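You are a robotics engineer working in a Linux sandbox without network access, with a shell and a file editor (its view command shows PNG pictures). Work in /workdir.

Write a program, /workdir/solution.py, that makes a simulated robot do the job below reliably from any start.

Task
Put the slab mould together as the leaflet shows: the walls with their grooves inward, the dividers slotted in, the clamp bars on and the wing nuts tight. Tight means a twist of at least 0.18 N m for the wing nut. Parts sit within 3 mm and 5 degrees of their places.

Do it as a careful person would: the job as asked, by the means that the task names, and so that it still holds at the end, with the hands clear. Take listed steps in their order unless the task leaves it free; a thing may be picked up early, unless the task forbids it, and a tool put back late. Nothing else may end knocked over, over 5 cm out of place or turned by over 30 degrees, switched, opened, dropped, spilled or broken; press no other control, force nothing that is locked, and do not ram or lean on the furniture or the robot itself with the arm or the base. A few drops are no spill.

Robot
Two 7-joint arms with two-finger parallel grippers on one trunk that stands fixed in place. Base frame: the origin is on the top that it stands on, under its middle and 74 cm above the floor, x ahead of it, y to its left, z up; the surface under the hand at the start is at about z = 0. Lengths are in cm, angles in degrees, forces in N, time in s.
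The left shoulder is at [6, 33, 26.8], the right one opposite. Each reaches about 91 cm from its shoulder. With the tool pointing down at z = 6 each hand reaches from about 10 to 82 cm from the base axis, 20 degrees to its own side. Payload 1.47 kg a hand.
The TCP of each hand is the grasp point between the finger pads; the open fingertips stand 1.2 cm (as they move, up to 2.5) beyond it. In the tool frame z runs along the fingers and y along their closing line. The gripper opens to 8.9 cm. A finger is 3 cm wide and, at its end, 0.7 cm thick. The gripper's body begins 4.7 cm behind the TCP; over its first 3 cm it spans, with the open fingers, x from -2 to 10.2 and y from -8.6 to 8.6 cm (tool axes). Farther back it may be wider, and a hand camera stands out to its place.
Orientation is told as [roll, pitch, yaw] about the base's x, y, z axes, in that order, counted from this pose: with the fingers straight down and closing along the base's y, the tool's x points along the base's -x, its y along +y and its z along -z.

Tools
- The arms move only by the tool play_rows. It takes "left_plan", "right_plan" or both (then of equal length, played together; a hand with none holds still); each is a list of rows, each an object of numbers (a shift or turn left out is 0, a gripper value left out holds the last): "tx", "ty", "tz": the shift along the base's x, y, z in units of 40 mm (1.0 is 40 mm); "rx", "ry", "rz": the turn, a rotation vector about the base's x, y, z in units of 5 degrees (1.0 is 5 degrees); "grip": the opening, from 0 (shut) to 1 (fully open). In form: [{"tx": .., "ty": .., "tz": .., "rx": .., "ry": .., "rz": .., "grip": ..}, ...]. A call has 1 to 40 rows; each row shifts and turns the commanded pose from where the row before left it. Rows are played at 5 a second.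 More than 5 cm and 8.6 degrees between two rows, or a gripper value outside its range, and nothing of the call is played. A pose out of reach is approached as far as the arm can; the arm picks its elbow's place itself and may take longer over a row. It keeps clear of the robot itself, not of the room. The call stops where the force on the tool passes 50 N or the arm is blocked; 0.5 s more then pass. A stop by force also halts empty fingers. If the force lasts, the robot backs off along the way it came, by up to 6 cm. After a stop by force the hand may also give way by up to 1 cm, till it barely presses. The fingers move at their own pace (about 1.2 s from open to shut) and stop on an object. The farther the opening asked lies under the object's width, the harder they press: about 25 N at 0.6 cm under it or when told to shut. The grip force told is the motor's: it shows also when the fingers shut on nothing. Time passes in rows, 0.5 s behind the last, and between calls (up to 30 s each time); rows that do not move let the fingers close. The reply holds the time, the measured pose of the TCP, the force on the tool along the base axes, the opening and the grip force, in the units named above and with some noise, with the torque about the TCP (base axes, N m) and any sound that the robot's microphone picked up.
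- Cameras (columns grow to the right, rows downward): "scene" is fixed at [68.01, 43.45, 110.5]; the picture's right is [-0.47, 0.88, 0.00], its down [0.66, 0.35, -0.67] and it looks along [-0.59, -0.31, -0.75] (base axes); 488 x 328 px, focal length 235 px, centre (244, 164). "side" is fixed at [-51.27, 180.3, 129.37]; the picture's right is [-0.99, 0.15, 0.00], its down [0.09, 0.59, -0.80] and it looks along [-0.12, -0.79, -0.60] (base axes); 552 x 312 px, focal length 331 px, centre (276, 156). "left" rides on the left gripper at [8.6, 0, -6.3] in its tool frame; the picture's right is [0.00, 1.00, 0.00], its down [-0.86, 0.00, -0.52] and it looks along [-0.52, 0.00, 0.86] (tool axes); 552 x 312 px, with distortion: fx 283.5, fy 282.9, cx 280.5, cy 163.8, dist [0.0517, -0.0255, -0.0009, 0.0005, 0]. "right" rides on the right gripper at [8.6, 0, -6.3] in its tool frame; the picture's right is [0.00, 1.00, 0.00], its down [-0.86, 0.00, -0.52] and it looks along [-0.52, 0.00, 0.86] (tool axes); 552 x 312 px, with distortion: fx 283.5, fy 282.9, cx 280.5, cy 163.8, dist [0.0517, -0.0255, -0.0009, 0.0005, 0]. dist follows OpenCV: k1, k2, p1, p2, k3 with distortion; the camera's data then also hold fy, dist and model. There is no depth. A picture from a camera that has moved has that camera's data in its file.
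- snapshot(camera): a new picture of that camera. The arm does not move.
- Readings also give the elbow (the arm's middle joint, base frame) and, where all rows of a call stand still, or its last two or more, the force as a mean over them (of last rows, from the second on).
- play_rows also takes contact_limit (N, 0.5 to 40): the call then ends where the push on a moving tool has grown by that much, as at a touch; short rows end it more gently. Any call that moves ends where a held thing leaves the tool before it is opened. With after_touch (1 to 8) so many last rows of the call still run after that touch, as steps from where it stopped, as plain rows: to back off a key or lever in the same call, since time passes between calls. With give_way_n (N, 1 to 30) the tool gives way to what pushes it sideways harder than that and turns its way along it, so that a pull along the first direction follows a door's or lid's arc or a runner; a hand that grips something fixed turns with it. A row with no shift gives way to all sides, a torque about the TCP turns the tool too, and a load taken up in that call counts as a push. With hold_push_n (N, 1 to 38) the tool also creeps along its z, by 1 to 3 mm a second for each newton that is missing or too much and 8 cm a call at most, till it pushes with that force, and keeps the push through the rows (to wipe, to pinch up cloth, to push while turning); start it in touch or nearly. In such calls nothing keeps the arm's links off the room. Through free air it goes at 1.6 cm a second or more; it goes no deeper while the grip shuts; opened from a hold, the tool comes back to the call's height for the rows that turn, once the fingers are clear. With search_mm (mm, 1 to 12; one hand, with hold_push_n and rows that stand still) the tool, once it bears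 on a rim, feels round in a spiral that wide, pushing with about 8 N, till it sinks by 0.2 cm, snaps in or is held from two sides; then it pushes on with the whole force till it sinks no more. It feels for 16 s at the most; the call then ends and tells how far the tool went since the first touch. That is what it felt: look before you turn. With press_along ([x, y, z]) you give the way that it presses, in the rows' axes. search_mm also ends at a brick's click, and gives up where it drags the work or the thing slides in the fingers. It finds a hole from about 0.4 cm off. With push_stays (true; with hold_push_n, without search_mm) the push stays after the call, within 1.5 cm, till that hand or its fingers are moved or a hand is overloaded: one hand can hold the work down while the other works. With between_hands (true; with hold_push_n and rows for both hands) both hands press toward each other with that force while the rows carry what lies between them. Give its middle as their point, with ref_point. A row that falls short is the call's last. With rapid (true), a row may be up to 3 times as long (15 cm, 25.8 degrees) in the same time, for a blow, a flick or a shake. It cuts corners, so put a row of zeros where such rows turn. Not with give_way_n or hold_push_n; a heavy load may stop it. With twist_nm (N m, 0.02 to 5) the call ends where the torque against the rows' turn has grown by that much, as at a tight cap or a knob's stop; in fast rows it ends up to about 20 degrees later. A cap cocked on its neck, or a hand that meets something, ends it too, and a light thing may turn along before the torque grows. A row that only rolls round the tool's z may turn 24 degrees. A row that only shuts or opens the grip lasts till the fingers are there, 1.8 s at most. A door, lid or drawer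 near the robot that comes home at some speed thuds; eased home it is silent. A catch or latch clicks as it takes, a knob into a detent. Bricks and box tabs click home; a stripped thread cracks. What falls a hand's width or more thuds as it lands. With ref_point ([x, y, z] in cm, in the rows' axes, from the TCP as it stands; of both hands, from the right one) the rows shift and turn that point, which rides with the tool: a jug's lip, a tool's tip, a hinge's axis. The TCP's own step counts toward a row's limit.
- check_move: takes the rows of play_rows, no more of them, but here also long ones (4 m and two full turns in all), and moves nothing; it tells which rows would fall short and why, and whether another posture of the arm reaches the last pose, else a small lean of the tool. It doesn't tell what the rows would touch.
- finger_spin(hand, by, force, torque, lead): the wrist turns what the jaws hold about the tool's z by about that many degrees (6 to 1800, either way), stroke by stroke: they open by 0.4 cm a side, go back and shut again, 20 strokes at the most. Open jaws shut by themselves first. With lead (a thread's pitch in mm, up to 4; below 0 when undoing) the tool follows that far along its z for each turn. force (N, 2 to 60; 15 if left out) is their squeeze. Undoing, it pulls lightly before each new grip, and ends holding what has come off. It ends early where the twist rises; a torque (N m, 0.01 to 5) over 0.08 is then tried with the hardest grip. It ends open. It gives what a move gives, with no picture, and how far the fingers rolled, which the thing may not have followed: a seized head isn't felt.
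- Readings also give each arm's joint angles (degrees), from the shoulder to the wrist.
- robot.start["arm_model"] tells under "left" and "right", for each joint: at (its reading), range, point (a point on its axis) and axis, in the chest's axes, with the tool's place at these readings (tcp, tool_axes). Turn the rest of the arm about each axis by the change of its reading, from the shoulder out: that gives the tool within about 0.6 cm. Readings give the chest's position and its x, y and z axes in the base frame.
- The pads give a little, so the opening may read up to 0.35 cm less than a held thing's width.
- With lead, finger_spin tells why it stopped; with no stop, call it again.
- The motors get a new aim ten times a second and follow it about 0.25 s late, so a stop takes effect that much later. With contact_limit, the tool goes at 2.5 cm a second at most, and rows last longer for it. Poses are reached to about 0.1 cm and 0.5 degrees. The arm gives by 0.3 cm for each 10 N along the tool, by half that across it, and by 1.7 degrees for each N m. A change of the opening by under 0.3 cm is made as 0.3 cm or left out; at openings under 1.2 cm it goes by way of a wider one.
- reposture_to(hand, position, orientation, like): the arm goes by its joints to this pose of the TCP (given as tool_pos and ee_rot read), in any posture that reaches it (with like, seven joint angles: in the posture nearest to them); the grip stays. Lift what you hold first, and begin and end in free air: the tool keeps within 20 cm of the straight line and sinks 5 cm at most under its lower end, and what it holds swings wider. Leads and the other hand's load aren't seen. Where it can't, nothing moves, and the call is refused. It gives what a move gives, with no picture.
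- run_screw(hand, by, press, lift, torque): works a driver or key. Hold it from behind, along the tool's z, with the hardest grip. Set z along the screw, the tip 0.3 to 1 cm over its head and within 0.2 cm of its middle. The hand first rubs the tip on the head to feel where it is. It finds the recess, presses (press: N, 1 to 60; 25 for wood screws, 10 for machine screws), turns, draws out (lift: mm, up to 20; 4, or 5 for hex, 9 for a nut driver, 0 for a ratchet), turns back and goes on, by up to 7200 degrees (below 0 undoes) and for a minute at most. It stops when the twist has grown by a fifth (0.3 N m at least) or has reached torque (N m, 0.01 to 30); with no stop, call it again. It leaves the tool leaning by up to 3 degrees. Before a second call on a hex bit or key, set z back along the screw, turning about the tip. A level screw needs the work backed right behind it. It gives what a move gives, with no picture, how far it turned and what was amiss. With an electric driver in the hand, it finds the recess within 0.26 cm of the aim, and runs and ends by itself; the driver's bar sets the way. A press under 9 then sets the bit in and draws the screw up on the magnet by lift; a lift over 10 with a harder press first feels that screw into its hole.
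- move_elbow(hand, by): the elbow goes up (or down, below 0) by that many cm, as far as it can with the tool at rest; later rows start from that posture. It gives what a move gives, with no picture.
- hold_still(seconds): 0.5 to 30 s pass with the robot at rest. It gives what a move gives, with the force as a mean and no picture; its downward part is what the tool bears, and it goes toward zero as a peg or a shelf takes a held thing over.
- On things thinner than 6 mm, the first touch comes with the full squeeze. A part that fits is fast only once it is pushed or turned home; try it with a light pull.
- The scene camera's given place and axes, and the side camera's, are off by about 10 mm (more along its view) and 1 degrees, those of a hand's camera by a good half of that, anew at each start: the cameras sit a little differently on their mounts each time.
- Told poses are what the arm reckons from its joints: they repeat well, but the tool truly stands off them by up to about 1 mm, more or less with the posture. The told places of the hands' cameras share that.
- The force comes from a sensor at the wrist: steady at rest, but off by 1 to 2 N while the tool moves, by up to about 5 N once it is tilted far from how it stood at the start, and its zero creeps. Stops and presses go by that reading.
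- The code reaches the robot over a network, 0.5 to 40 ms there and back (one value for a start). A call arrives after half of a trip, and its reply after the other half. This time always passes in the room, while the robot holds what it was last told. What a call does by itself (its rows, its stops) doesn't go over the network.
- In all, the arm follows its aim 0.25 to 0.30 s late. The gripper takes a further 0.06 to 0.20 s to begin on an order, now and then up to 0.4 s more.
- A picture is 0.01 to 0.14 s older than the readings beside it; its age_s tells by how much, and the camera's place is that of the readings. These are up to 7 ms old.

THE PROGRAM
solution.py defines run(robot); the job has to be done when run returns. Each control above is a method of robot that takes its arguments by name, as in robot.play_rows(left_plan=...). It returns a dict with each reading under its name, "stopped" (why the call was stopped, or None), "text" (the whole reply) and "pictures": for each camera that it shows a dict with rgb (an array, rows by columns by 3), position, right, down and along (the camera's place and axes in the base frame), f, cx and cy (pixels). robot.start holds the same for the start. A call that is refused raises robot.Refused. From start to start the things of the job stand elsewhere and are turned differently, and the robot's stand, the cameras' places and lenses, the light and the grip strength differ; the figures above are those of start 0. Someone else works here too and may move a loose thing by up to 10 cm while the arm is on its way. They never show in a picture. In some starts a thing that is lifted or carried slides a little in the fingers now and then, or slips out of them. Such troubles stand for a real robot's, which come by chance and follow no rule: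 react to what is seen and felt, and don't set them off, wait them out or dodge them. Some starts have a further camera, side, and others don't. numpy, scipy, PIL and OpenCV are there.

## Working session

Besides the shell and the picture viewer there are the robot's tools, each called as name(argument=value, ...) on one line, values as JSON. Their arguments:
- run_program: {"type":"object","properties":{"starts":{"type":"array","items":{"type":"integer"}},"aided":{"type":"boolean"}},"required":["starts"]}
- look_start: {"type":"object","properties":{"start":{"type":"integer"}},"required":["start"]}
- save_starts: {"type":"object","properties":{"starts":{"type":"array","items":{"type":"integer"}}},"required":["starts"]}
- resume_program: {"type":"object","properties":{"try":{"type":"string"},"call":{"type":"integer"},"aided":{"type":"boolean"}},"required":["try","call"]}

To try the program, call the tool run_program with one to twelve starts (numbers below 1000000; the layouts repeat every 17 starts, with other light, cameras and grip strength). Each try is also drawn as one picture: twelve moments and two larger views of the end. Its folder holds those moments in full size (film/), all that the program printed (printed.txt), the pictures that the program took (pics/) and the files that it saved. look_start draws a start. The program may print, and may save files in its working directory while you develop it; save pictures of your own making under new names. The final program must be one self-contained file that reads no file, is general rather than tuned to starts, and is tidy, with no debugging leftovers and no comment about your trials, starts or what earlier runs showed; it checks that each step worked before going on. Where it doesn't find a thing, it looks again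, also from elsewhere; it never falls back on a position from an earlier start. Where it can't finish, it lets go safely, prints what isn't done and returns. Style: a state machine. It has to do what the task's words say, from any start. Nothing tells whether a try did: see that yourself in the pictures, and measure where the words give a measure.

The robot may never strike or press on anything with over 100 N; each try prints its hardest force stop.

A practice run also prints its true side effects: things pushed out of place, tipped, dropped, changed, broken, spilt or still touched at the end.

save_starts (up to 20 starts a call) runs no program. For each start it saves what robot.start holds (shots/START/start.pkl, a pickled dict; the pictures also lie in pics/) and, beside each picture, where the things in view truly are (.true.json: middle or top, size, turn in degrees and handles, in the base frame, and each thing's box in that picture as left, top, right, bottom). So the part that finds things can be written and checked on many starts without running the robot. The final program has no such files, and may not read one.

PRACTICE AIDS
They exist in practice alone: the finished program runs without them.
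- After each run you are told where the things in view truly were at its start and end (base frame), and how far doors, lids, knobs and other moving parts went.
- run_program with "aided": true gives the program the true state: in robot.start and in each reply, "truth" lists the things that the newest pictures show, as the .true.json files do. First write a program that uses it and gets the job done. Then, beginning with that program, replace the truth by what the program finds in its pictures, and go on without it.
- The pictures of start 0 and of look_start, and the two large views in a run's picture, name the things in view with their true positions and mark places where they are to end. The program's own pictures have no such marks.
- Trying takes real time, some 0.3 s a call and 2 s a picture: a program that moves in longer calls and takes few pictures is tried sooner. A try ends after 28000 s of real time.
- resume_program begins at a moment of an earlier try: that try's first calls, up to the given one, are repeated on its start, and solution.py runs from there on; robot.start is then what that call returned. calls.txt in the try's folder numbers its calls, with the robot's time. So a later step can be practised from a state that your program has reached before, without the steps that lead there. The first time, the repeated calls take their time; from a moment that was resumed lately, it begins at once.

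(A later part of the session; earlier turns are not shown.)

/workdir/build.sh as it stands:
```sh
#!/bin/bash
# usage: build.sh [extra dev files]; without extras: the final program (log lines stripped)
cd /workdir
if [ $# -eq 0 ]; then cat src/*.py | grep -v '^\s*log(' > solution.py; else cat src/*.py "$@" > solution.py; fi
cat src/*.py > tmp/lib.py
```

run_program(starts=[239,240,243,245,250,251,252,253,254,256,269,271], aided=true)

```text
start 239: the program ran to its end; ended at 2955 s after 1659 calls; force stops 0; side effects: none; picture: runs/049_start239/film.png
truly, at the start (base frame, cm): slab mould base middle [60.2, -35.3, 4.7], turned -42.0 degrees; long wall middle [46.6, -17.0, 3.3], turned -135.0 degrees; short wall middle [39.5, -10.0, 3.3], turned -135.0 degrees; one-slot divider middle [72.7, -54.4, 3.0], turned -135.0 degrees; clamp bar middle [76.6, -62.6, 1.4], turned -135.0 degrees; long wall middle [50.1, -20.6, 3.3], turned -135.0 degrees; short wall middle [43.1, -13.5, 3.3], turned -135.0 degrees; one-slot divider middle [75.3, -57.0, 3.0], turned -135.0 degrees; clamp bar middle [80.3, -66.2, 1.4], turned -135.0 degrees; two-slot divider middle [70.0, -51.8, 3.0], turned -135.0 degrees; wing nut middle [42.8, -50.1, 0.6], turned 129.0 degrees; wing nut middle [27.1, -38.5, 0.6], turned 160.0 degrees; wing nut middle [42.5, 2.5, 0.6], turned -164.0 degrees; wing nut middle [31.3, -9.3, 0.6], turned 39.0 degrees; parts holder middle [42.7, -17.4, 1.0], turned -45.0 degrees; leaflet middle [78.0, -15.5, 13.3], turned -46.0 degrees
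truly, at the end (base frame, cm): slab mould base middle [60.2, -35.3, 4.7], turned -43.0 degrees; long wall middle [66.3, -28.8, 4.5], turned 137.0 degrees; short wall middle [67.0, -41.3, 4.5], turned 47.0 degrees; one-slot divider middle [58.2, -33.3, 4.8], turned -133.0 degrees; clamp bar middle [53.8, -29.1, 7.6], turned -133.0 degrees; long wall middle [54.3, -41.7, 4.5], turned -43.0 degrees; short wall middle [53.7, -29.1, 4.5], turned -133.0 degrees; one-slot divider middle [62.5, -37.2, 4.8], turned -133.0 degrees; clamp bar middle [66.9, -41.3, 7.6], turned 48.0 degrees; two-slot divider middle [60.3, -35.3, 4.8], turned 137.0 degrees; wing nut middle [74.3, -33.3, 9.2], turned -117.0 degrees; wing nut middle [46.2, -37.2, 9.2], turned -138.0 degrees
Setback: no way was found to fetch a clamp bar.
Setback: the clamp bar had to be pushed free.
Setback: the clamp bar had to be pushed free.
Setback: the clamp bar had to be pushed free.
Setback: the clamp bar had to be pushed free.
A wing nut bears a twist of 0.40 N m.
A wing nut bears a twist of 0.45 N m.
A wing nut bears a twist of 0.41 N m.
A wing nut bears a twist of 0.42 N m.
A wing nut bears a twist of 0.50 N m.
A wing nut bears a twist of 0.52 N m.
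A wing nut bears a twist of 0.45 N m.
A wing nut bears a twist of 0.43 N m.
The mould is put together.

start 240: the program ran to its end; ended at 3229 s after 1875 calls; force stops 0; side effects: none; picture: runs/049_start240/film.png
truly, at the start (base frame, cm): slab mould base middle [29.5, -2.3, 4.7], turned -85.0 degrees; long wall middle [35.9, 20.0, 3.3], turned -180.0 degrees; short wall middle [35.9, 30.0, 3.3], turned -180.0 degrees; one-slot divider middle [34.3, -24.2, 3.0], turned -177.0 degrees; clamp bar middle [31.7, -32.9, 1.4], turned -177.0 degrees; long wall middle [35.9, 15.0, 3.3], turned -180.0 degrees; short wall middle [35.9, 25.0, 3.3], turned -180.0 degrees; one-slot divider middle [34.5, -27.9, 3.0], turned -177.0 degrees; clamp bar middle [31.9, -38.1, 1.4], turned -177.0 degrees; two-slot divider middle [34.2, -20.5, 3.0], turned -177.0 degrees; wing nut middle [43.5, 36.3, 0.6], turned 83.0 degrees; parts holder middle [32.9, 22.5, 1.0], turned -90.0 degrees; leaflet middle [58.8, -5.3, 13.3], turned -89.0 degrees; parts holder middle [31.6, -29.6, 1.0], turned -87.0 degrees
truly, at the end (base frame, cm): slab mould base middle [29.4, -2.5, 4.7], turned -85.0 degrees; long wall middle [20.6, -3.3, 4.5], turned -85.0 degrees; short wall middle [30.3, -11.4, 4.5], turned 5.0 degrees; one-slot divider middle [29.7, -5.4, 4.8], turned -175.0 degrees; clamp bar middle [30.3, -11.4, 7.6], turned 5.0 degrees; long wall middle [38.2, -1.7, 4.5], turned 95.0 degrees; short wall middle [28.6, 6.5, 4.5], turned -175.0 degrees; one-slot divider middle [29.2, 0.3, 4.8], turned -175.0 degrees; clamp bar middle [28.7, 6.6, 7.6], turned -175.0 degrees; two-slot divider middle [29.4, -2.5, 4.8], turned 95.0 degrees; wing nut middle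 [41.2, -10.4, 9.2], turned -176.0 degrees; green cake slice middle [23.4, -58.4, 3.1], turned -90.0 degrees; pink cake slice middle [23.4, -48.6, 3.1], turned 90.0 degrees; cake stand middle [29.4, -77.0, 2.6], turned -90.0 degrees; pink cake slice middle [33.1, -58.4, 3.1], turned -90.0 degrees; green cake slice middle [33.1, -48.6, 3.1], turned 90.0 degrees
truly, parts that move: window handle turns from 0 (shut) to 90 (open) degrees: 0 at the start, 0 to 0 on the way, 0 at the end
Setback: the clamp bar slipped out of the right hand.
Setback: the fingers missed the wing nut.
Setback: the wing nut has turned in the left hand.
A wing nut bears a twist of 0.42 N m.
A wing nut bears a twist of 0.42 N m.
A wing nut bears a twist of 0.39 N m.
A wing nut bears a twist of 0.42 N m.
A wing nut bears a twist of 0.59 N m.
A wing nut bears a twist of 0.62 N m.
A wing nut bears a twist of 0.41 N m.
A wing nut bears a twist of 0.39 N m.
The mould is put together.

start 243: the program ran to its end; ended at 2543 s after 1447 calls; force stops 0; side effects: none; picture: runs/049_start243/film.png
truly, at the start (base frame, cm): slab mould base middle [31.6, -14.0, 4.7], turned -89.0 degrees; long wall middle [34.9, 8.3, 3.3], turned 179.0 degrees; short wall middle [35.1, 18.3, 3.3], turned 179.0 degrees; one-slot divider middle [35.1, -34.0, 3.0], turned 180.0 degrees; clamp bar middle [41.3, -42.2, 1.4], turned -6.0 degrees; long wall middle [34.8, 3.3, 3.3], turned 179.0 degrees; short wall middle [35.0, 13.3, 3.3], turned 179.0 degrees; one-slot divider middle [35.1, -37.7, 3.0], turned 180.0 degrees; clamp bar middle [37.2, -48.4, 1.4], turned -174.0 degrees; two-slot divider middle [35.1, -30.3, 3.0], turned 180.0 degrees; wing nut middle [39.1, 25.6, 0.6], turned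 -40.0 degrees; leaflet middle [58.6, -9.7, 13.3], turned -87.0 degrees; parts holder middle [32.0, 10.9, 1.0], turned -91.0 degrees; soap blackberry middle [42.4, -56.0, 1.4], turned -90.0 degrees; parts holder middle [32.1, -39.3, 1.0], turned -90.0 degrees; soap blackberry middle [42.4, -61.0, 1.4], turned -90.0 degrees
truly, at the end (base frame, cm): slab mould base middle [31.5, -13.9, 4.7], turned -89.0 degrees; long wall middle [40.3, -13.7, 4.5], turned 91.0 degrees; short wall middle [31.6, -22.9, 4.5], turned 1.0 degrees; one-slot divider middle [31.6, -16.7, 4.8], turned -179.0 degrees; clamp bar middle [31.7, -22.8, 7.6], turned 1.0 degrees; long wall middle [22.7, -13.9, 4.5], turned -89.0 degrees; one-slot divider middle [31.5, -11.0, 4.8], turned -179.0 degrees; clamp bar middle [31.4, -4.9, 7.6], turned -179.0 degrees; two-slot divider middle [31.5, -13.8, 4.8], turned -89.0 degrees; wing nut middle [42.3, -4.7, 9.2], turned -166.0 degrees; wing nut middle [42.6, -22.7, 9.2], turned -113.0 degrees; green cake slice middle [23.4, -68.4, 3.1], turned -90.0 degrees; pink cake slice middle [23.4, -58.6, 3.1], turned 90.0 degrees; pink cake slice middle [33.1, -68.4, 3.1], turned -90.0 degrees; green cake slice middle [33.1, -58.6, 3.1], turned 90.0 degrees; cake parts tray middle [32.9, -63.5, 0.6], turned -90.0 degrees
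truly, parts that move: window handle turns from 0 (shut) to 90 (open) degrees: 0 at the start, 0 to 0 on the way, 0 at the end
Setback: the fingers met something at the wing nut.
A wing nut bears a twist of 0.42 N m.
A wing nut bears a twist of 0.43 N m.
A wing nut bears a twist of 0.42 N m.
A wing nut bears a twist of 0.40 N m.
A wing nut bears a twist of 0.50 N m.
A wing nut bears a twist of 0.64 N m.
A wing nut bears a twist of 0.51 N m.
A wing nut bears a twist of 0.47 N m.
The mould is put together.

start 245: the program ran to its end; ended at 3120 s after 1792 calls; force stops 0; side effects: none; picture: runs/049_start245/film.png
truly, at the start (base frame, cm): slab mould base middle [30.1, -33.4, 4.7], turned -90.0 degrees; long wall middle [35.9, -10.0, 3.3], turned 180.0 degrees; short wall middle [35.9, 0.0, 3.3], turned 180.0 degrees; one-slot divider middle [34.9, -54.7, 3.0], turned 179.0 degrees; clamp bar middle [31.8, -63.2, 1.4], turned 179.0 degrees; long wall middle [35.9, -15.0, 3.3], turned 180.0 degrees; short wall middle [35.9, -5.0, 3.3], turned 180.0 degrees; one-slot divider middle [34.9, -58.4, 3.0], turned 179.0 degrees; clamp bar middle [38.4, -70.0, 1.5], turned 12.0 degrees; two-slot divider middle [35.0, -51.0, 3.0], turned 179.0 degrees; wing nut middle [41.4, 3.7, 0.9], turned -180.0 degrees; parts holder middle [31.8, -60.0, 1.0], turned -91.0 degrees; parts holder middle [32.9, -7.5, 1.0], turned -90.0 degrees; soap blackberry middle [42.4, -76.0, 1.4], turned -90.0 degrees; green cake slice middle [33.1, -78.6, 3.1], turned 90.0 degrees; pink cake slice middle [23.4, -78.6, 3.1], turned 90.0 degrees
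truly, at the end (base frame, cm): slab mould base middle [33.7, -33.6, 4.7], turned -89.0 degrees; long wall middle [42.5, -33.3, 4.5], turned 91.0 degrees; short wall middle [33.9, -42.5, 4.5], turned 1.0 degrees; one-slot divider middle [33.7, -30.6, 4.8], turned -179.0 degrees; clamp bar middle [33.9, -42.6, 7.6], turned -179.0 degrees; long wall middle [24.9, -33.7, 4.5], turned -89.0 degrees; short wall middle [33.6, -24.5, 4.5], turned -179.0 degrees; one-slot divider middle [33.8, -36.4, 4.8], turned -179.0 degrees; clamp bar middle [33.6, -24.5, 7.6], turned 1.0 degrees; two-slot divider middle [33.7, -33.5, 4.8], turned -89.0 degrees; wing nut middle [22.9, -42.8, 9.2], turned -3.0 degrees; wing nut middle [22.5, -24.8, 9.2], turned -133.0 degrees; wing nut middle [44.5, -24.3, 9.2], turned -163.0 degrees; wing nut middle [44.9, -42.3, 9.2], turned -139.0 degrees; pink cake slice middle [23.4, -78.6, 3.1], turned 90.0 degrees; parts holder middle [31.8, -60.0, 1.0], turned -91.0 degrees
truly, parts that move: window handle turns from 0 (shut) to 90 (open) degrees: 0 at the start, 0 to 0 on the way, 0 at the end
Setback: the clamp bar did not go in.
Setback: the wing nut slipped out of the left hand.
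Setback: the wing nut slipped out of the left hand.
Setback: the wing nut had to be pushed free.
Setback: the wing nut had to be pushed free.
Setback: the wing nut had to be pushed free.
A wing nut bears a twist of 0.40 N m.
A wing nut bears a twist of 0.36 N m.
A wing nut bears a twist of 0.37 N m.
A wing nut bears a twist of 0.36 N m.
A wing nut bears a twist of 0.59 N m.
A wing nut bears a twist of 0.59 N m.
A wing nut bears a twist of 0.42 N m.
A wing nut bears a twist of 0.40 N m.
The mould is put together.

start 250: the program ran to its end; ended at 2602 s after 1506 calls; force stops 0; side effects: none; picture: runs/049_start250/film.png
truly, at the start (base frame, cm): slab mould base middle [30.9, -11.6, 4.7], turned -89.0 degrees; long wall middle [35.9, 10.0, 3.3], turned -180.0 degrees; short wall middle [35.9, 20.0, 3.3], turned -180.0 degrees; one-slot divider middle [34.0, -33.1, 3.0], turned -177.0 degrees; clamp bar middle [31.6, -41.8, 1.4], turned -177.0 degrees; long wall middle [35.9, 5.0, 3.3], turned -180.0 degrees; short wall middle [35.9, 15.0, 3.3], turned -180.0 degrees; one-slot divider middle [34.3, -36.8, 3.0], turned -177.0 degrees; clamp bar middle [27.1, -49.7, 1.6], turned -163.0 degrees; two-slot divider middle [33.8, -29.4, 3.0], turned -177.0 degrees; leaflet middle [58.9, -15.1, 13.3], turned -93.0 degrees; parts holder middle [32.9, 12.5, 1.0], turned -90.0 degrees; parts holder middle [31.4, -38.6, 1.0], turned -87.0 degrees; green cake slice middle [32.8, -57.9, 3.1], turned 93.0 degrees; soap blackberry middle [41.9, -54.8, 1.4], turned -87.0 degrees; pink cake slice middle [23.1, -58.5, 3.1], turned 93.0 degrees
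truly, at the end (base frame, cm): slab mould base middle [30.8, -11.6, 4.7], turned -89.0 degrees; long wall middle [39.7, -11.3, 4.5], turned 91.0 degrees; short wall middle [31.1, -20.5, 4.5], turned 1.0 degrees; one-slot divider middle [31.0, -14.3, 4.8], turned -179.0 degrees; clamp bar middle [30.8, -2.5, 7.6], turned -179.0 degrees; long wall middle [22.1, -11.7, 4.5], turned -89.0 degrees; short wall middle [30.7, -2.5, 4.5], turned -179.0 degrees; one-slot divider middle [30.9, -8.6, 4.8], turned -179.0 degrees; clamp bar middle [31.1, -20.5, 7.6], turned -179.0 degrees; two-slot divider middle [30.9, -11.5, 4.8], turned 91.0 degrees; wing nut middle [42.0, -20.3, 9.2], turned -52.0 degrees; wing nut middle [41.7, -2.3, 9.2], turned -103.0 degrees; green cake slice middle [23.7, -68.3, 3.1], turned -87.0 degrees; pink cake slice middle [23.1, -58.5, 3.1], turned 93.0 degrees; pink cake slice middle [33.3, -67.7, 3.1], turned -87.0 degrees; green cake slice middle [32.8, -57.9, 3.1], turned 93.0 degrees
A wing nut bears a twist of 0.38 N m.
A wing nut bears a twist of 0.43 N m.
A wing nut bears a twist of 0.39 N m.
A wing nut bears a twist of 0.39 N m.
A wing nut bears a twist of 0.60 N m.
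A wing nut bears a twist of 0.59 N m.
A wing nut bears a twist of 0.42 N m.
A wing nut bears a twist of 0.44 N m.
The mould is put together.

start 251: the program ran to its end; ended at 2792 s after 1639 calls; force stops 0; side effects: none; picture: runs/049_start251/film.png
truly, at the start (base frame, cm): slab mould base middle [30.0, 27.8, 4.7], turned -91.0 degrees; long wall middle [35.9, 50.0, 3.3], turned 180.0 degrees; short wall middle [35.9, 60.0, 3.3], turned 180.0 degrees; one-slot divider middle [35.9, 6.1, 3.0], turned -180.0 degrees; clamp bar middle [32.9, -2.4, 1.4], turned -180.0 degrees; long wall middle [35.9, 45.0, 3.3], turned 180.0 degrees; short wall middle [35.9, 55.0, 3.3], turned 180.0 degrees; one-slot divider middle [35.9, 2.4, 3.0], turned -180.0 degrees; clamp bar middle [26.5, -10.7, 1.6], turned -167.0 degrees; two-slot divider middle [35.9, 9.8, 3.0], turned -180.0 degrees; wing nut middle [19.3, 66.6, 0.6], turned 4.0 degrees; wing nut middle [20.7, 44.2, 1.4], turned 32.0 degrees; wing nut middle [22.9, 60.9, 1.4], turned -6.0 degrees; wing nut middle [2.7, 45.0, 0.6], turned -163.0 degrees; parts holder middle [32.9, 0.8, 1.0], turned -90.0 degrees; leaflet middle [58.6, 30.3, 13.3], turned -91.0 degrees
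truly, at the end (base frame, cm): slab mould base middle [33.5, 27.8, 4.7], turned -91.0 degrees; long wall middle [42.4, 27.7, 4.5], turned 89.0 degrees; short wall middle [33.7, 36.8, 4.5], turned 179.0 degrees; one-slot divider middle [33.5, 25.0, 4.8], turned 179.0 degrees; clamp bar middle [33.4, 18.8, 7.6], turned 180.0 degrees; long wall middle [24.7, 27.9, 4.5], turned -90.0 degrees; short wall middle [33.5, 18.8, 4.5], turned -1.0 degrees; one-slot divider middle [33.6, 30.7, 4.8], turned 179.0 degrees; clamp bar middle [33.7, 36.8, 7.6], turned -1.0 degrees; two-slot divider middle [33.6, 27.8, 4.8], turned 89.0 degrees; wing nut middle [22.6, 36.9, 9.2], turned -140.0 degrees; wing nut middle [22.4, 18.9, 9.2], turned 112.0 degrees; cake stand middle [29.4, -47.0, 2.6], turned -90.0 degrees; parts holder middle [32.9, 52.5, 1.0], turned -90.0 degrees
A wing nut bears a twist of 0.39 N m.
A wing nut bears a twist of 0.41 N m.
A wing nut bears a twist of 0.36 N m.
A wing nut bears a twist of 0.57 N m.
A wing nut bears a twist of 0.65 N m.
A wing nut bears a twist of 0.62 N m.
A wing nut bears a twist of 0.41 N m.
A wing nut bears a twist of 0.77 N m.
The mould is put together.

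start 252: the program ran to its end; ended at 3150 s after 1885 calls; force stops 0; side effects: none; picture: runs/049_start252/film.png
truly, at the start (base frame, cm): slab mould base middle [32.1, 7.3, 4.7], turned -86.0 degrees; long wall middle [36.6, 30.9, 3.3], turned -179.0 degrees; short wall middle [36.5, 40.9, 3.3], turned -179.0 degrees; one-slot divider middle [34.6, -13.5, 3.0], turned 178.0 degrees; clamp bar middle [31.3, -21.9, 1.4], turned 178.0 degrees; long wall middle [36.6, 25.9, 3.3], turned -179.0 degrees; short wall middle [36.6, 35.9, 3.3], turned -179.0 degrees; one-slot divider middle [34.5, -17.2, 3.0], turned 178.0 degrees; clamp bar middle [32.7, -27.3, 1.4], turned -174.0 degrees; two-slot divider middle [34.8, -9.8, 3.0], turned 178.0 degrees; wing nut middle [38.6, 48.6, 0.6], turned 177.0 degrees; wing nut middle [31.5, 47.6, 0.6], turned -86.0 degrees; leaflet middle [59.4, 7.0, 13.3], turned -90.0 degrees; parts holder middle [33.6, 33.4, 1.0], turned -89.0 degrees; parts holder middle [31.4, -18.7, 1.0], turned -92.0 degrees
truly, at the end (base frame, cm): slab mould base middle [32.0, 7.2, 4.7], turned -86.0 degrees; long wall middle [23.2, 6.6, 4.5], turned -86.0 degrees; short wall middle [32.6, -1.8, 4.5], turned 4.0 degrees; one-slot divider middle [32.2, 4.3, 4.8], turned 4.0 degrees; clamp bar middle [32.7, -1.8, 7.6], turned -177.0 degrees; long wall middle [40.8, 7.7, 4.5], turned 94.0 degrees; short wall middle [31.4, 16.2, 4.5], turned -176.0 degrees; one-slot divider middle [31.8, 10.0, 4.8], turned 4.0 degrees; clamp bar middle [31.5, 16.2, 7.6], turned -176.0 degrees; two-slot divider middle [32.0, 7.1, 4.8], turned -86.0 degrees; wing nut middle [21.6, -2.5, 9.2], turned -64.0 degrees; cake stand middle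 [29.4, -67.0, 2.6], turned -90.0 degrees; green cake slice middle [23.4, -48.4, 3.1], turned -90.0 degrees; pink cake slice middle [33.1, -48.4, 3.1], turned -90.0 degrees; pink cake slice middle [23.4, -38.6, 3.1], turned 90.0 degrees
truly, parts that move: window handle turns from 0 (shut) to 90 (open) degrees: 0 at the start, 0 to 0 on the way, 0 at the end
Setback: the fingers missed the wing nut.
Setback: the wing nut had to be pushed free.
A wing nut bears a twist of 0.47 N m.
A wing nut bears a twist of 0.39 N m.
A wing nut bears a twist of 0.37 N m.
A wing nut bears a twist of 0.47 N m.
A wing nut bears a twist of 0.64 N m.
A wing nut bears a twist of 0.61 N m.
A wing nut bears a twist of 0.39 N m.
A wing nut bears a twist of 0.52 N m.
The mould is put together.

start 253: the program ran to its end; ended at 2758 s after 1621 calls; force stops 0; side effects: none; picture: runs/049_start253/film.png
truly, at the start (base frame, cm): slab mould base middle [31.3, -3.3, 4.7], turned -87.0 degrees; long wall middle [34.4, 19.3, 3.3], turned -179.0 degrees; short wall middle [34.2, 29.3, 3.3], turned -179.0 degrees; one-slot divider middle [33.3, -24.4, 3.0], turned -178.0 degrees; clamp bar middle [30.6, -33.1, 1.4], turned -178.0 degrees; long wall middle [34.5, 14.3, 3.3], turned -179.0 degrees; short wall middle [34.3, 24.3, 3.3], turned -179.0 degrees; one-slot divider middle [33.5, -28.1, 3.0], turned -178.0 degrees; clamp bar middle [30.8, -38.3, 1.4], turned -178.0 degrees; two-slot divider middle [33.2, -20.7, 3.0], turned -178.0 degrees; wing nut middle [13.4, -11.0, 0.6], turned -26.0 degrees; wing nut middle [43.0, 38.9, 0.6], turned -49.0 degrees; parts holder middle [30.5, -29.8, 1.0], turned -88.0 degrees; leaflet middle [59.6, -2.4, 13.3],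 turned -90.0 degrees; soap blackberry middle [42.4, -46.0, 1.4], turned -90.0 degrees; green cake slice middle [33.1, -48.6, 3.1], turned 90.0 degrees
truly, at the end (base frame, cm): slab mould base middle [31.3, -3.2, 4.7], turned -87.0 degrees; long wall middle [22.5, -3.7, 4.5], turned -87.0 degrees; short wall middle [31.8, -12.2, 4.5], turned 3.0 degrees; one-slot divider middle [31.4, -6.1, 4.8], turned -177.0 degrees; clamp bar middle [30.9, 5.8, 7.6], turned -177.0 degrees; long wall middle [40.1, -2.8, 4.5], turned 93.0 degrees; short wall middle [30.9, 5.8, 4.5], turned -177.0 degrees; one-slot divider middle [31.2, -0.4, 4.8], turned -177.0 degrees; clamp bar middle [31.8, -12.1, 7.6], turned -177.0 degrees; two-slot divider middle [31.3, -3.3, 4.8], turned 93.0 degrees; wing nut middle [42.7, -11.7, 9.2], turned -80.0 degrees; wing nut middle [19.8, 5.2, 9.2], turned 148.0 degrees; wing nut middle [20.7, -12.8, 9.2], turned 97.0 degrees; wing nut middle [41.8, 6.3, 9.2], turned -153.0 degrees; green cake slice middle [23.4, -58.4, 3.1], turned -90.0 degrees; pink cake slice middle [23.4, -48.6, 3.1], turned 90.0 degrees
Setback: the clamp bar slipped out of the right hand.
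Setback: the wing nut slipped out of the left hand.
A wing nut bears a twist of 0.38 N m.
A wing nut bears a twist of 0.46 N m.
A wing nut bears a twist of 0.39 N m.
A wing nut bears a twist of 0.39 N m.
A wing nut bears a twist of 0.52 N m.
A wing nut bears a twist of 0.52 N m.
A wing nut bears a twist of 0.41 N m.
A wing nut bears a twist of 0.43 N m.
The mould is put together.

start 254: the program ran to its end; ended at 2619 s after 1529 calls; force stops 0; side effects: none; picture: runs/049_start254/film.png
truly, at the start (base frame, cm): slab mould base middle [33.4, -32.2, 4.7], turned -92.0 degrees; long wall middle [35.9, -10.0, 3.3], turned 180.0 degrees; short wall middle [35.9, 0.0, 3.3], turned 180.0 degrees; one-slot divider middle [36.9, -53.8, 3.0], turned -180.0 degrees; clamp bar middle [33.9, -62.4, 1.4], turned -180.0 degrees; long wall middle [35.9, -15.0, 3.3], turned 180.0 degrees; short wall middle [35.9, -5.0, 3.3], turned 180.0 degrees; one-slot divider middle [36.9, -57.5, 3.0], turned -180.0 degrees; clamp bar middle [43.4, -69.7, 1.4], turned 178.0 degrees; two-slot divider middle [36.9, -50.1, 3.0], turned -180.0 degrees; pink cake slice middle [23.4, -78.6, 3.1], turned 90.0 degrees; green cake slice middle [33.1, -78.6, 3.1], turned 90.0 degrees; green cake slice middle [23.4, -88.4, 3.1], turned -90.0 degrees; cake parts tray middle [32.9, -83.5, 0.6], turned -90.0 degrees; parts holder middle [33.9, -59.1, 1.0], turned -90.0 degrees; pink cake slice middle [33.1, -88.4, 3.1], turned -90.0 degrees
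truly, at the end (base frame, cm): slab mould base middle [33.3, -32.1, 4.7], turned -93.0 degrees; long wall middle [42.1, -32.5, 4.5], turned 87.0 degrees; short wall middle [32.9, -41.2, 4.5], turned -2.0 degrees; one-slot divider middle [33.2, -35.0, 4.8], turned 177.0 degrees; clamp bar middle [33.7, -23.1, 7.6], turned 178.0 degrees; long wall middle [24.4, -31.7, 4.5], turned -93.0 degrees; short wall middle [33.7, -23.1, 4.5], turned 177.0 degrees; one-slot divider middle [33.4, -29.3, 4.8], turned 177.0 degrees; clamp bar middle [33.0, -41.1, 7.6], turned -3.0 degrees; two-slot divider middle [33.3, -32.1, 4.8], turned 88.0 degrees; wing nut middle [44.7, -23.6, 9.2], turned -108.0 degrees; wing nut middle [43.9, -41.6, 9.2], turned -143.0 degrees; wing nut middle [21.9, -40.6, 9.2], turned -158.0 degrees; pink cake slice middle [23.4, -78.6, 3.1], turned 90.0 degrees; green cake slice middle [33.1, -78.6, 3.1], turned 90.0 degrees; green cake slice middle [23.4, -88.4, 3.1], turned -90.0 degrees
A wing nut bears a twist of 0.37 N m.
A wing nut bears a twist of 0.43 N m.
A wing nut bears a twist of 0.50 N m.
A wing nut bears a twist of 0.38 N m.
A wing nut bears a twist of 0.60 N m.
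A wing nut bears a twist of 0.58 N m.
A wing nut bears a twist of 0.59 N m.
A wing nut bears a twist of 0.51 N m.
The mould is put together.

start 256: the program ran to its end; ended at 3344 s after 1774 calls; force stops 0; side effects: none; picture: runs/049_start256/film.png
truly, at the start (base frame, cm): slab mould base middle [60.2, -35.3, 4.7], turned -42.0 degrees; long wall middle [46.6, -17.0, 3.3], turned -135.0 degrees; short wall middle [39.5, -10.0, 3.3], turned -135.0 degrees; one-slot divider middle [72.7, -54.4, 3.0], turned -135.0 degrees; clamp bar middle [76.6, -62.6, 1.4], turned -135.0 degrees; long wall middle [50.1, -20.6, 3.3], turned -135.0 degrees; short wall middle [43.1, -13.5, 3.3], turned -135.0 degrees; one-slot divider middle [75.3, -57.0, 3.0], turned -135.0 degrees; clamp bar middle [80.3, -66.2, 1.4], turned -135.0 degrees; two-slot divider middle [70.0, -51.8, 3.0], turned -135.0 degrees; wing nut middle [42.8, -50.1, 0.6], turned 129.0 degrees; wing nut middle [42.5, 2.5, 0.6], turned -164.0 degrees; parts holder middle [42.7, -17.4, 1.0], turned -45.0 degrees; leaflet middle [78.0, -15.5, 13.3], turned -46.0 degrees; parts holder middle [74.3, -60.3, 1.0], turned -45.0 degrees
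truly, at the end (base frame, cm): slab mould base middle [60.1, -35.2, 4.7], turned -43.0 degrees; long wall middle [66.1, -28.7, 4.5], turned 137.0 degrees; short wall middle [66.8, -41.2, 4.5], turned 48.0 degrees; one-slot divider middle [58.1, -33.2, 4.8], turned -133.0 degrees; clamp bar middle [53.6, -29.1, 7.6], turned -133.0 degrees; long wall middle [54.2, -41.7, 4.5], turned -43.0 degrees; short wall middle [53.6, -29.1, 4.5], turned -133.0 degrees; one-slot divider middle [62.3, -37.2, 4.8], turned -133.0 degrees; clamp bar middle [66.8, -41.2, 7.6], turned 48.0 degrees; two-slot divider middle [60.2, -35.2, 4.8], turned 137.0 degrees; wing nut middle [74.2, -33.2, 9.2], turned -122.0 degrees; wing nut middle [46.0, -37.2, 9.2], turned -84.0 degrees; wing nut middle [60.9, -21.0, 9.2], turned -114.0 degrees; wing nut middle [59.3, -49.4, 9.2], turned -135.0 degrees
Setback: no way was found to fetch a clamp bar.
Setback: the clamp bar had to be pushed free.
Setback: the clamp bar had to be pushed free.
Setback: the clamp bar had to be pushed free.
Setback: the clamp bar had to be pushed free.
Setback: the clamp bar had to be pushed free.
Setback: the clamp bar had to be pushed free.
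Setback: the fingers missed the clamp bar.
Setback: the clamp bar had to be pushed free.
A wing nut bears a twist of 0.51 N m.
A wing nut bears a twist of 0.47 N m.
A wing nut bears a twist of 0.49 N m.
A wing nut bears a twist of 0.39 N m.
A wing nut bears a twist of 0.56 N m.
A wing nut bears a twist of 0.53 N m.
A wing nut bears a twist of 0.48 N m.
A wing nut bears a twist of 0.48 N m.
The mould is put together.

start 269: the program ran to its end; ended at 3059 s after 1771 calls; force stops 0; side effects: none; picture: runs/049_start269/film.png
truly, at the start (base frame, cm): slab mould base middle [32.1, 7.3, 4.7], turned -86.0 degrees; long wall middle [36.6, 30.9, 3.3], turned -179.0 degrees; short wall middle [36.5, 40.9, 3.3], turned -179.0 degrees; one-slot divider middle [34.6, -13.5, 3.0], turned 178.0 degrees; clamp bar middle [31.3, -21.9, 1.4], turned 178.0 degrees; long wall middle [36.6, 25.9, 3.3], turned -179.0 degrees; short wall middle [36.6, 35.9, 3.3], turned -179.0 degrees; one-slot divider middle [34.5, -17.2, 3.0], turned 178.0 degrees; clamp bar middle [32.7, -27.3, 1.4], turned -174.0 degrees; two-slot divider middle [34.8, -9.8, 3.0], turned 178.0 degrees; wing nut middle [38.6, 48.6, 0.6], turned 177.0 degrees; leaflet middle [59.4, 7.0, 13.3], turned -90.0 degrees; parts holder middle [33.6, 33.4, 1.0], turned -89.0 degrees; parts holder middle [31.4, -18.7, 1.0], turned -92.0 degrees
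truly, at the end (base frame, cm): slab mould base middle [32.0, 7.1, 4.7], turned -86.0 degrees; long wall middle [23.3, 6.5, 4.5], turned -86.0 degrees; short wall middle [32.7, -1.9, 4.5], turned 4.0 degrees; one-slot divider middle [32.3, 4.2, 4.8], turned 4.0 degrees; clamp bar middle [32.7, -1.8, 7.6], turned -176.0 degrees; long wall middle [40.9, 7.7, 4.5], turned 94.0 degrees; short wall middle [31.5, 16.1, 4.5], turned -176.0 degrees; one-slot divider middle [31.9, 9.9, 4.8], turned 4.0 degrees; clamp bar middle [31.5, 16.1, 7.6], turned -176.0 degrees; two-slot divider middle [32.1, 7.1, 4.8], turned -86.0 degrees; wing nut middle [21.7, -2.6, 9.2], turned -58.0 degrees; cake stand middle [29.4, -67.0, 2.6], turned -90.0 degrees; green cake slice middle [23.4, -48.4, 3.1], turned -90.0 degrees; pink cake slice middle [33.1, -48.4, 3.1], turned -90.0 degrees; pink cake slice middle [23.4, -38.6, 3.1], turned 90.0 degrees
truly, parts that move: window handle turns from 0 (shut) to 90 (open) degrees: 0 at the start, 0 to 0 on the way, 0 at the end; window sash turns from 0 (shut) to 80 (open) degrees: 0 at the start, 0 to 0 on the way, 0 at the end
Setback: the fingers met something at the wing nut.
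Setback: the fingers missed the wing nut.
Setback: the wing nut had to be pushed free.
Setback: the wing nut had to be pushed free.
Setback: the wing nut slipped out of the left hand.
A wing nut bears a twist of 0.44 N m.
A wing nut bears a twist of 0.43 N m.
A wing nut bears a twist of 0.39 N m.
A wing nut bears a twist of 0.42 N m.
A wing nut bears a twist of 0.56 N m.
A wing nut bears a twist of 0.56 N m.
A wing nut bears a twist of 0.42 N m.
A wing nut bears a twist of 0.43 N m.
The mould is put together.

start 271: the program ran to its end; ended at 2714 s after 1597 calls; force stops 0; side effects: none; picture: runs/049_start271/film.png
truly, at the start (base frame, cm): slab mould base middle [33.4, -32.2, 4.7], turned -92.0 degrees; long wall middle [35.9, -10.0, 3.3], turned 180.0 degrees; short wall middle [35.9, 0.0, 3.3], turned 180.0 degrees; one-slot divider middle [36.9, -53.8, 3.0], turned -180.0 degrees; clamp bar middle [33.9, -62.4, 1.4], turned -180.0 degrees; long wall middle [35.9, -15.0, 3.3], turned 180.0 degrees; short wall middle [35.9, -5.0, 3.3], turned 180.0 degrees; one-slot divider middle [36.9, -57.5, 3.0], turned -180.0 degrees; clamp bar middle [43.4, -69.7, 1.4], turned 178.0 degrees; two-slot divider middle [36.9, -50.1, 3.0], turned -180.0 degrees; parts holder middle [32.9, -7.5, 1.0], turned -90.0 degrees; leaflet middle [59.4, -33.0, 13.3], turned -90.0 degrees; parts holder middle [33.9, -59.1, 1.0], turned -90.0 degrees
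truly, at the end (base frame, cm): slab mould base middle [33.1, -32.1, 4.7], turned -93.0 degrees; long wall middle [41.9, -32.6, 4.5], turned 87.0 degrees; short wall middle [32.6, -41.1, 4.5], turned -3.0 degrees; one-slot divider middle [33.3, -29.2, 4.8], turned 177.0 degrees; clamp bar middle [33.6, -23.2, 7.6], turned 177.0 degrees; long wall middle [24.3, -31.6, 4.5], turned -93.0 degrees; short wall middle [33.6, -23.1, 4.5], turned 177.0 degrees; one-slot divider middle [33.0, -35.0, 4.8], turned 177.0 degrees; clamp bar middle [32.7, -41.0, 7.6], turned -3.0 degrees; two-slot divider middle [33.1, -32.1, 4.8], turned 87.0 degrees; wing nut middle [44.5, -23.7, 9.2], turned -108.0 degrees; wing nut middle [22.6, -22.5, 9.2], turned -110.0 degrees; wing nut middle [21.6, -40.5, 9.2], turned -159.0 degrees; wing nut middle [43.6, -41.6, 9.2], turned -146.0 degrees; pink cake slice middle [23.4, -78.6, 3.1], turned 90.0 degrees; green cake slice middle [33.1, -78.6, 3.1], turned 90.0 degrees
A wing nut bears a twist of 0.49 N m.
A wing nut bears a twist of 0.45 N m.
A wing nut bears a twist of 0.40 N m.
A wing nut bears a twist of 0.39 N m.
A wing nut bears a twist of 0.64 N m.
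A wing nut bears a twist of 0.62 N m.
A wing nut bears a twist of 0.47 N m.
A wing nut bears a twist of 0.41 N m.
The mould is put together.
```

```bash
cd /workdir && python t65.py runs/049_start* 2>&1 | tail -40; ./build.sh; python unused.py; awk 'length>120' solution.py; wc solution.py; grep -nE "TROUBLE|  plan |pushed|  find " runs/049_start256/out.txt | head -60
```

```text
049_start239 13 worst [('short0', np.float64(0.26)), ('one-s0', np.float64(0.21)), ('clamp1', np.float64(0.19))] tilt 0 yaw 1.0 twists [0.397, 0.187, 0.445, 0.272, 0.407, 0.417, 0.497, 0.517, 0.448, 0.433] leant 0
049_start240 13 worst [('clamp1', np.float64(0.16)), ('short0', np.float64(0.13)), ('clamp0', np.float64(0.13))] tilt 0 yaw 0.0 twists [0.24, 0.425, 0.105, 0.425, 0.155, 0.39, 0.21, 0.423, 0.595, 0.623, 0.41, 0.385] leant 0
049_start243 13 worst [('long 1', np.float64(0.15)), ('wing 3', np.float64(0.12)), ('wing 1', np.float64(0.12))] tilt 0 yaw 0.0 twists [0.418, 0.163, 0.43, 0.23, 0.42, 0.403, 0.498, 0.642, 0.513, 0.472] leant 0
049_start245 13 worst [('long 0', np.float64(0.15)), ('one-s1', np.float64(0.14)), ('wing 0', np.float64(0.13))] tilt 0 yaw 0.0 twists [0.398, 0.157, 0.36, 0.367, 0.362, 0.587, 0.59, 0.423, 0.403] leant 0
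049_start250 13 worst [('one-s0', np.float64(0.23)), ('one-s1', np.float64(0.2)), ('clamp1', np.float64(0.19))] tilt 0 yaw 0.0 twists [0.38, 0.208, 0.43, 0.268, 0.387, 0.388, 0.603, 0.59, 0.418, 0.443] leant 0
049_start251 13 worst [('clamp0', np.float64(0.16)), ('short0', np.float64(0.16)), ('wing 1', np.float64(0.12))] tilt 0 yaw 1.0 twists [0.393, 0.415, 0.267, 0.362, 0.575, 0.653, 0.62, 0.412, 0.772] leant 0
049_start252 13 worst [('wing 3', np.float64(0.14)), ('clamp1', np.float64(0.13)), ('long 0', np.float64(0.12))] tilt 0 yaw 1.0 twists [0.465, 0.225, 0.385, 0.138, 0.375, 0.465, 0.637, 0.613, 0.388, 0.517] leant 0
049_start253 13 worst [('wing 0', np.float64(0.12)), ('wing 1', np.float64(0.11)), ('two-s0', np.float64(0.1))] tilt 0 yaw 0.0 twists [0.272, 0.382, 0.19, 0.458, 0.39, 0.095, 0.385, 0.52, 0.515, 0.408, 0.428] leant 0
049_start254 13 worst [('long 1', np.float64(0.2)), ('clamp0', np.float64(0.17)), ('wing 3', np.float64(0.15))] tilt 0 yaw 1.0 twists [0.367, 0.132, 0.428, 0.3, 0.503, 0.382, 0.597, 0.583, 0.592, 0.505] leant 0
049_start256 13 worst [('short0', np.float64(0.18)), ('clamp0', np.float64(0.18)), ('wing 3', np.float64(0.14))] tilt 0 yaw 1.0 twists [0.508, 0.167, 0.472, 0.282, 0.49, 0.39, 0.562, 0.527, 0.48, 0.485] leant 0
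049_start269 13 worst [('wing 3', np.float64(0.14)), ('short1', np.float64(0.13)), ('clamp1', np.float64(0.13))] tilt 0 yaw 0.0 twists [0.44, 0.428, 0.292, 0.395, 0.425, 0.562, 0.563, 0.425, 0.433] leant 0
049_start271 13 worst [('clamp0', np.float64(0.11)), ('clamp1', np.float64(0.09)), ('short1', np.float64(0.09))] tilt 0 yaw 0.0 twists [0.492, 0.172, 0.452, 0.238, 0.397, 0.385, 0.635, 0.618, 0.468, 0.413] leant 0
  2845  16570 141014 solution.py
15:   TROUBLE the right hand did not arrive: it fell short
64:  plan long wall [ 50.149 -20.495   3.354] [('right', array([-1.6  ,  0.   ,  4.825]), array([ 0.,  0., -1.]), np.float64(0.4), array([0. , 8.8, 2. ]), 0)] [] None
99:  plan long wall [ 46.577 -16.962   3.352] [('right', array([-1.6  ,  0.   ,  4.825]), array([ 0.,  0., -1.]), np.float64(0.5), array([ 0. , -8.8,  2. ]), 0)] [] None
135:  plan short wall [ 43.018 -13.465   3.382] [('right', array([-1.5  ,  0.   ,  4.825]), array([ 0.,  0., -1.]), np.float64(0.1), array([9., 0., 2.]), 0)] [] None
172:  plan short wall [39.54  -9.932  3.397] [('right', array([-1.5  ,  0.   ,  4.825]), array([ 0.,  0., -1.]), np.float64(0.5), array([-9.,  0.,  2.]), 0)] [] None
210:  plan two-slot divider [ 70.065 -51.702   2.933] [('right', array([-1.5  ,  0.   ,  4.188]), array([ 0.,  0., -1.]), np.float64(0.1), array([0. , 0. , 2.6]), 180)] [] None
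251:  plan one-slot divider [ 72.658 -54.319   2.942] [('right', array([-2.4  ,  0.   ,  4.188]), array([ 0.,  0., -1.]), np.float64(0.0), array([2.87, 0.  , 2.6 ]), 180)] [] None
292:  plan one-slot divider [ 75.287 -56.934   2.926] [('right', array([-4.5  ,  0.   ,  4.188]), array([ 0.,  0., -1.]), np.float64(0.8), array([-2.87,  0.  ,  2.6 ]), 180)] [] None
333:  plan clamp bar [ 76.604 -62.429   1.326] [('right', array([-11.9  ,   0.305,   3.042]), array([ 0.   , -0.139, -0.99 ]), np.float64(7.1), None, 0), ('left', array([-3.5  , -1.625,  0.6  ]), array([ 0.,  1., -0.]), 0.0, None, 0), ('right', array([ 4.6  ,  0.   , -1.524]), array([-0.,  0.,  1.]), np.float64(0.0), array([9., 0., 7.]), 0)] [array([ 32.705, -17.439,   9.193]), array([ 39.405, -20.101,  10.099])] None
386:   TROUBLE no way was found to fetch a clamp bar
400:  find clamp bar [ 80.321 -66.095   2.   ] [(array([ 80.31 , -66.072,   1.38 ]), array([0.002, 0.024, 1.   ]))]
406:  plan clamp bar [ 80.31  -66.072   1.38 ] [('right', array([-6.047,  0.002,  4.072]), array([ 0.17 , -0.319, -0.932]), np.float64(8.4), None, 0)] [] None
415:  pushed True [-10.     -0.081   0.   ] [-8.778 -0.28  -1.188] [ 7.2 -2.4  7.3] 
416:   TROUBLE the clamp bar had to be pushed free
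431:  find clamp bar [ 70.325 -66.159   2.   ] [(array([ 79.471, -66.606,   1.338]), array([0.002, 0.031, 1.   ]))]
437:  plan clamp bar [ 79.471 -66.606   1.338] [('right', array([-6.046,  0.027,  4.078]), array([ 0.169, -0.326, -0.93 ]), np.float64(8.4), None, 0)] [] None
445:  pushed True [-4.     0.014  0.   ] [-3.741 -0.098 -0.704] [1.5 1.5 3.3] 
446:   TROUBLE the clamp bar had to be pushed free
461:  find clamp bar [ 75.404 -66.591   2.   ] [(array([ 79.474, -66.608,   1.365]), array([-0.001,  0.036,  0.999]))]
467:  plan clamp bar [ 79.474 -66.608   1.365] [('right', array([-0.002, -2.203,  3.145]), array([ 0.001, -0.602, -0.798]), np.float64(6.5), None, 0)] [] None
475:  pushed False [-3.164  3.199  0.   ] [-0.984  0.948  0.358] [ 0.2  0.3 -0.5] stopped in row 8 (right hand): the force on the tool changed by as much as was asked; the commanded pose now lies on the row's line, as far along as the tool got
476:   TROUBLE the clamp bar had to be pushed free
490:  find clamp bar [ 76.29  -63.416   2.   ] [(array([ 79.019, -66.138,   1.328]), array([-0.001,  0.035,  0.999]))]
497:  plan clamp bar [ 79.019 -66.138   1.328] [('right', array([-6.103,  0.025,  4.071]), array([ 0.001, -0.374, -0.927]), np.float64(8.7), None, 0)] [] None
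505:  pushed True [-10.      0.029   0.   ] [-8.802 -0.324 -1.135] [6.5 2.  6.8] 
506:   TROUBLE the clamp bar had to be pushed free
521:  find clamp bar [ 68.957 -66.115   2.   ] [(array([ 78.978, -66.156,   1.355]), array([0.001, 0.031, 1.   ]))]
527:  plan clamp bar [ 78.978 -66.156   1.355] [('right', array([-6.098,  0.012,  4.069]), array([-0.001, -0.371, -0.929]), np.float64(10.5), None, 0)] [] None
535:  pushed True [-10.      0.021   0.   ] [-8.963 -0.349 -1.237] [6.  1.1 5.8] 
536:   TROUBLE the clamp bar had to be pushed free
551:  find clamp bar [ 68.991 -66.141   2.   ] [(array([ 78.923, -66.179,   1.313]), array([0.   , 0.028, 1.   ]))]
558:  plan clamp bar [ 78.923 -66.179   1.313] [('right', array([-6.051,  0.015,  4.075]), array([ 0.171, -0.322, -0.931]), np.float64(12.1), None, 0)] [] None
567:  pushed True [-10.      0.023   0.   ] [-8.7   -0.529 -1.253] [ 6.8 -2.9  7. ] 
568:   TROUBLE the clamp bar had to be pushed free
583:  find clamp bar [ 68.956 -66.155   2.   ] [(array([ 78.004, -66.806,   1.354]), array([0.001, 0.031, 1.   ]))]
589:  plan clamp bar [ 78.004 -66.806   1.354] [('right', array([-12.926,   0.733,   3.059]), array([ 0.407, -0.312, -0.858]), np.float64(15.2), None, 0), ('left', array([-3.5  , -1.625,  0.6  ]), array([ 0.,  1., -0.]), 0.0, None, 0), ('right', array([ 4.6  ,  0.   , -1.524]), array([-0.,  0.,  1.]), np.float64(0.4), array([-9.,  0.,  7.]), 180)] [array([ 34.001, -24.1  ,  12.55 ]), array([ 39.405, -20.101,  10.099])] None
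599:   TROUBLE the fingers missed the clamp bar
614:  find clamp bar [ 78.138 -66.734   2.   ] [(array([ 78.33 , -67.1  ,   1.357]), array([0.002, 0.034, 0.999]))]
620:  plan clamp bar [ 78.33  -67.1     1.357] [('right', array([-6.092,  0.024,  4.072]), array([-0.002, -0.374, -0.927]), np.float64(11.6), None, 0)] [] None
628:  pushed True [-6.997 -0.213  0.   ] [-6.239 -0.532 -1.183] [4.7 1.6 4.1] 
629:   TROUBLE the clamp bar had to be pushed free
645:  find clamp bar [ 71.312 -67.281   2.   ] [(array([ 78.353, -67.096,   1.366]), array([0.   , 0.031, 1.   ]))]
651:  plan clamp bar [ 78.353 -67.096   1.366] [('right', array([-11.9  ,   0.515,   2.878]), array([ 0.   , -0.242, -0.97 ]), np.float64(15.7), None, 0), ('left', array([-3.5  , -1.625,  0.6  ]), array([ 0.,  1., -0.]), 0.0, None, 0), ('right', array([ 4.6  , -0.   ,  2.724]), array([ 0.,  0., -1.]), np.float64(0.4), array([-9.,  0.,  7.]), 0)] [array([ 24.667, -25.569,   9.287]), array([ 32.649, -27.508,   9.25 ])] None
712:  plan wing nut [31.268 -9.253  0.705] [('left', array([ 0.146,  1.543, -0.064]), array([-0.065, -0.894,  0.443]), np.float64(0.3), None, 0), ('right', array([0.   , 0.   , 3.787]), array([ 0.,  0., -1.]), np.float64(0.3), array([-9. , 11. ,  8.2]), 120)] [array([ 31.982, -10.828,   9.36 ])] None
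781:  plan wing nut [42.283  2.553  0.736] [('left', array([ 0.003,  1.571, -0.145]), array([-0.001, -0.881,  0.474]), np.float64(0.5), None, 0), ('right', array([0.   , 0.   , 3.787]), array([ 0.,  0., -1.]), np.float64(0.3), array([  9. , -11. ,   8.2]), 120)] [array([ 32.   , -10.84 ,   9.392])] None
842:  plan wing nut [ 27.106 -38.419   0.766] [('left', array([-0.138,  2.159,  0.596]), array([ 0.054, -0.949,  0.31 ]), np.float64(3.9), None, 0), ('right', array([0.   , 0.   , 3.787]), array([ 0.,  0., -1.]), np.float64(0.3), array([ 9. , 11. ,  8.2]), 180)] [array([ 32.008, -26.862,   8.837])] None
903:  plan wing nut [ 42.754 -49.935   0.666] [('right', array([0.553, 2.069, 0.488]), array([ 0.006, -0.995,  0.103]), np.float64(1.7), None, 0)] [] [ 44.871 -15.246   3.425]
926:  find wing nut [ 44.832 -14.716   2.   ] [(array([ 44.909, -14.374,   1.437]), array([ 0.124,  0.933, -0.338]))]
928:  plan wing nut [ 44.909 -14.374   1.437] [('left', array([0.263, 1.656, 0.1  ]), array([-0.124, -0.933,  0.338]), np.float64(0.7), None, 0), ('right', array([0.   , 0.   , 3.787]), array([ 0.,  0., -1.]), np.float64(1.0), array([ -9. , -11. ,   8.2]), 120)] [array([ 39.978, -10.892,   9.197])] None
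```

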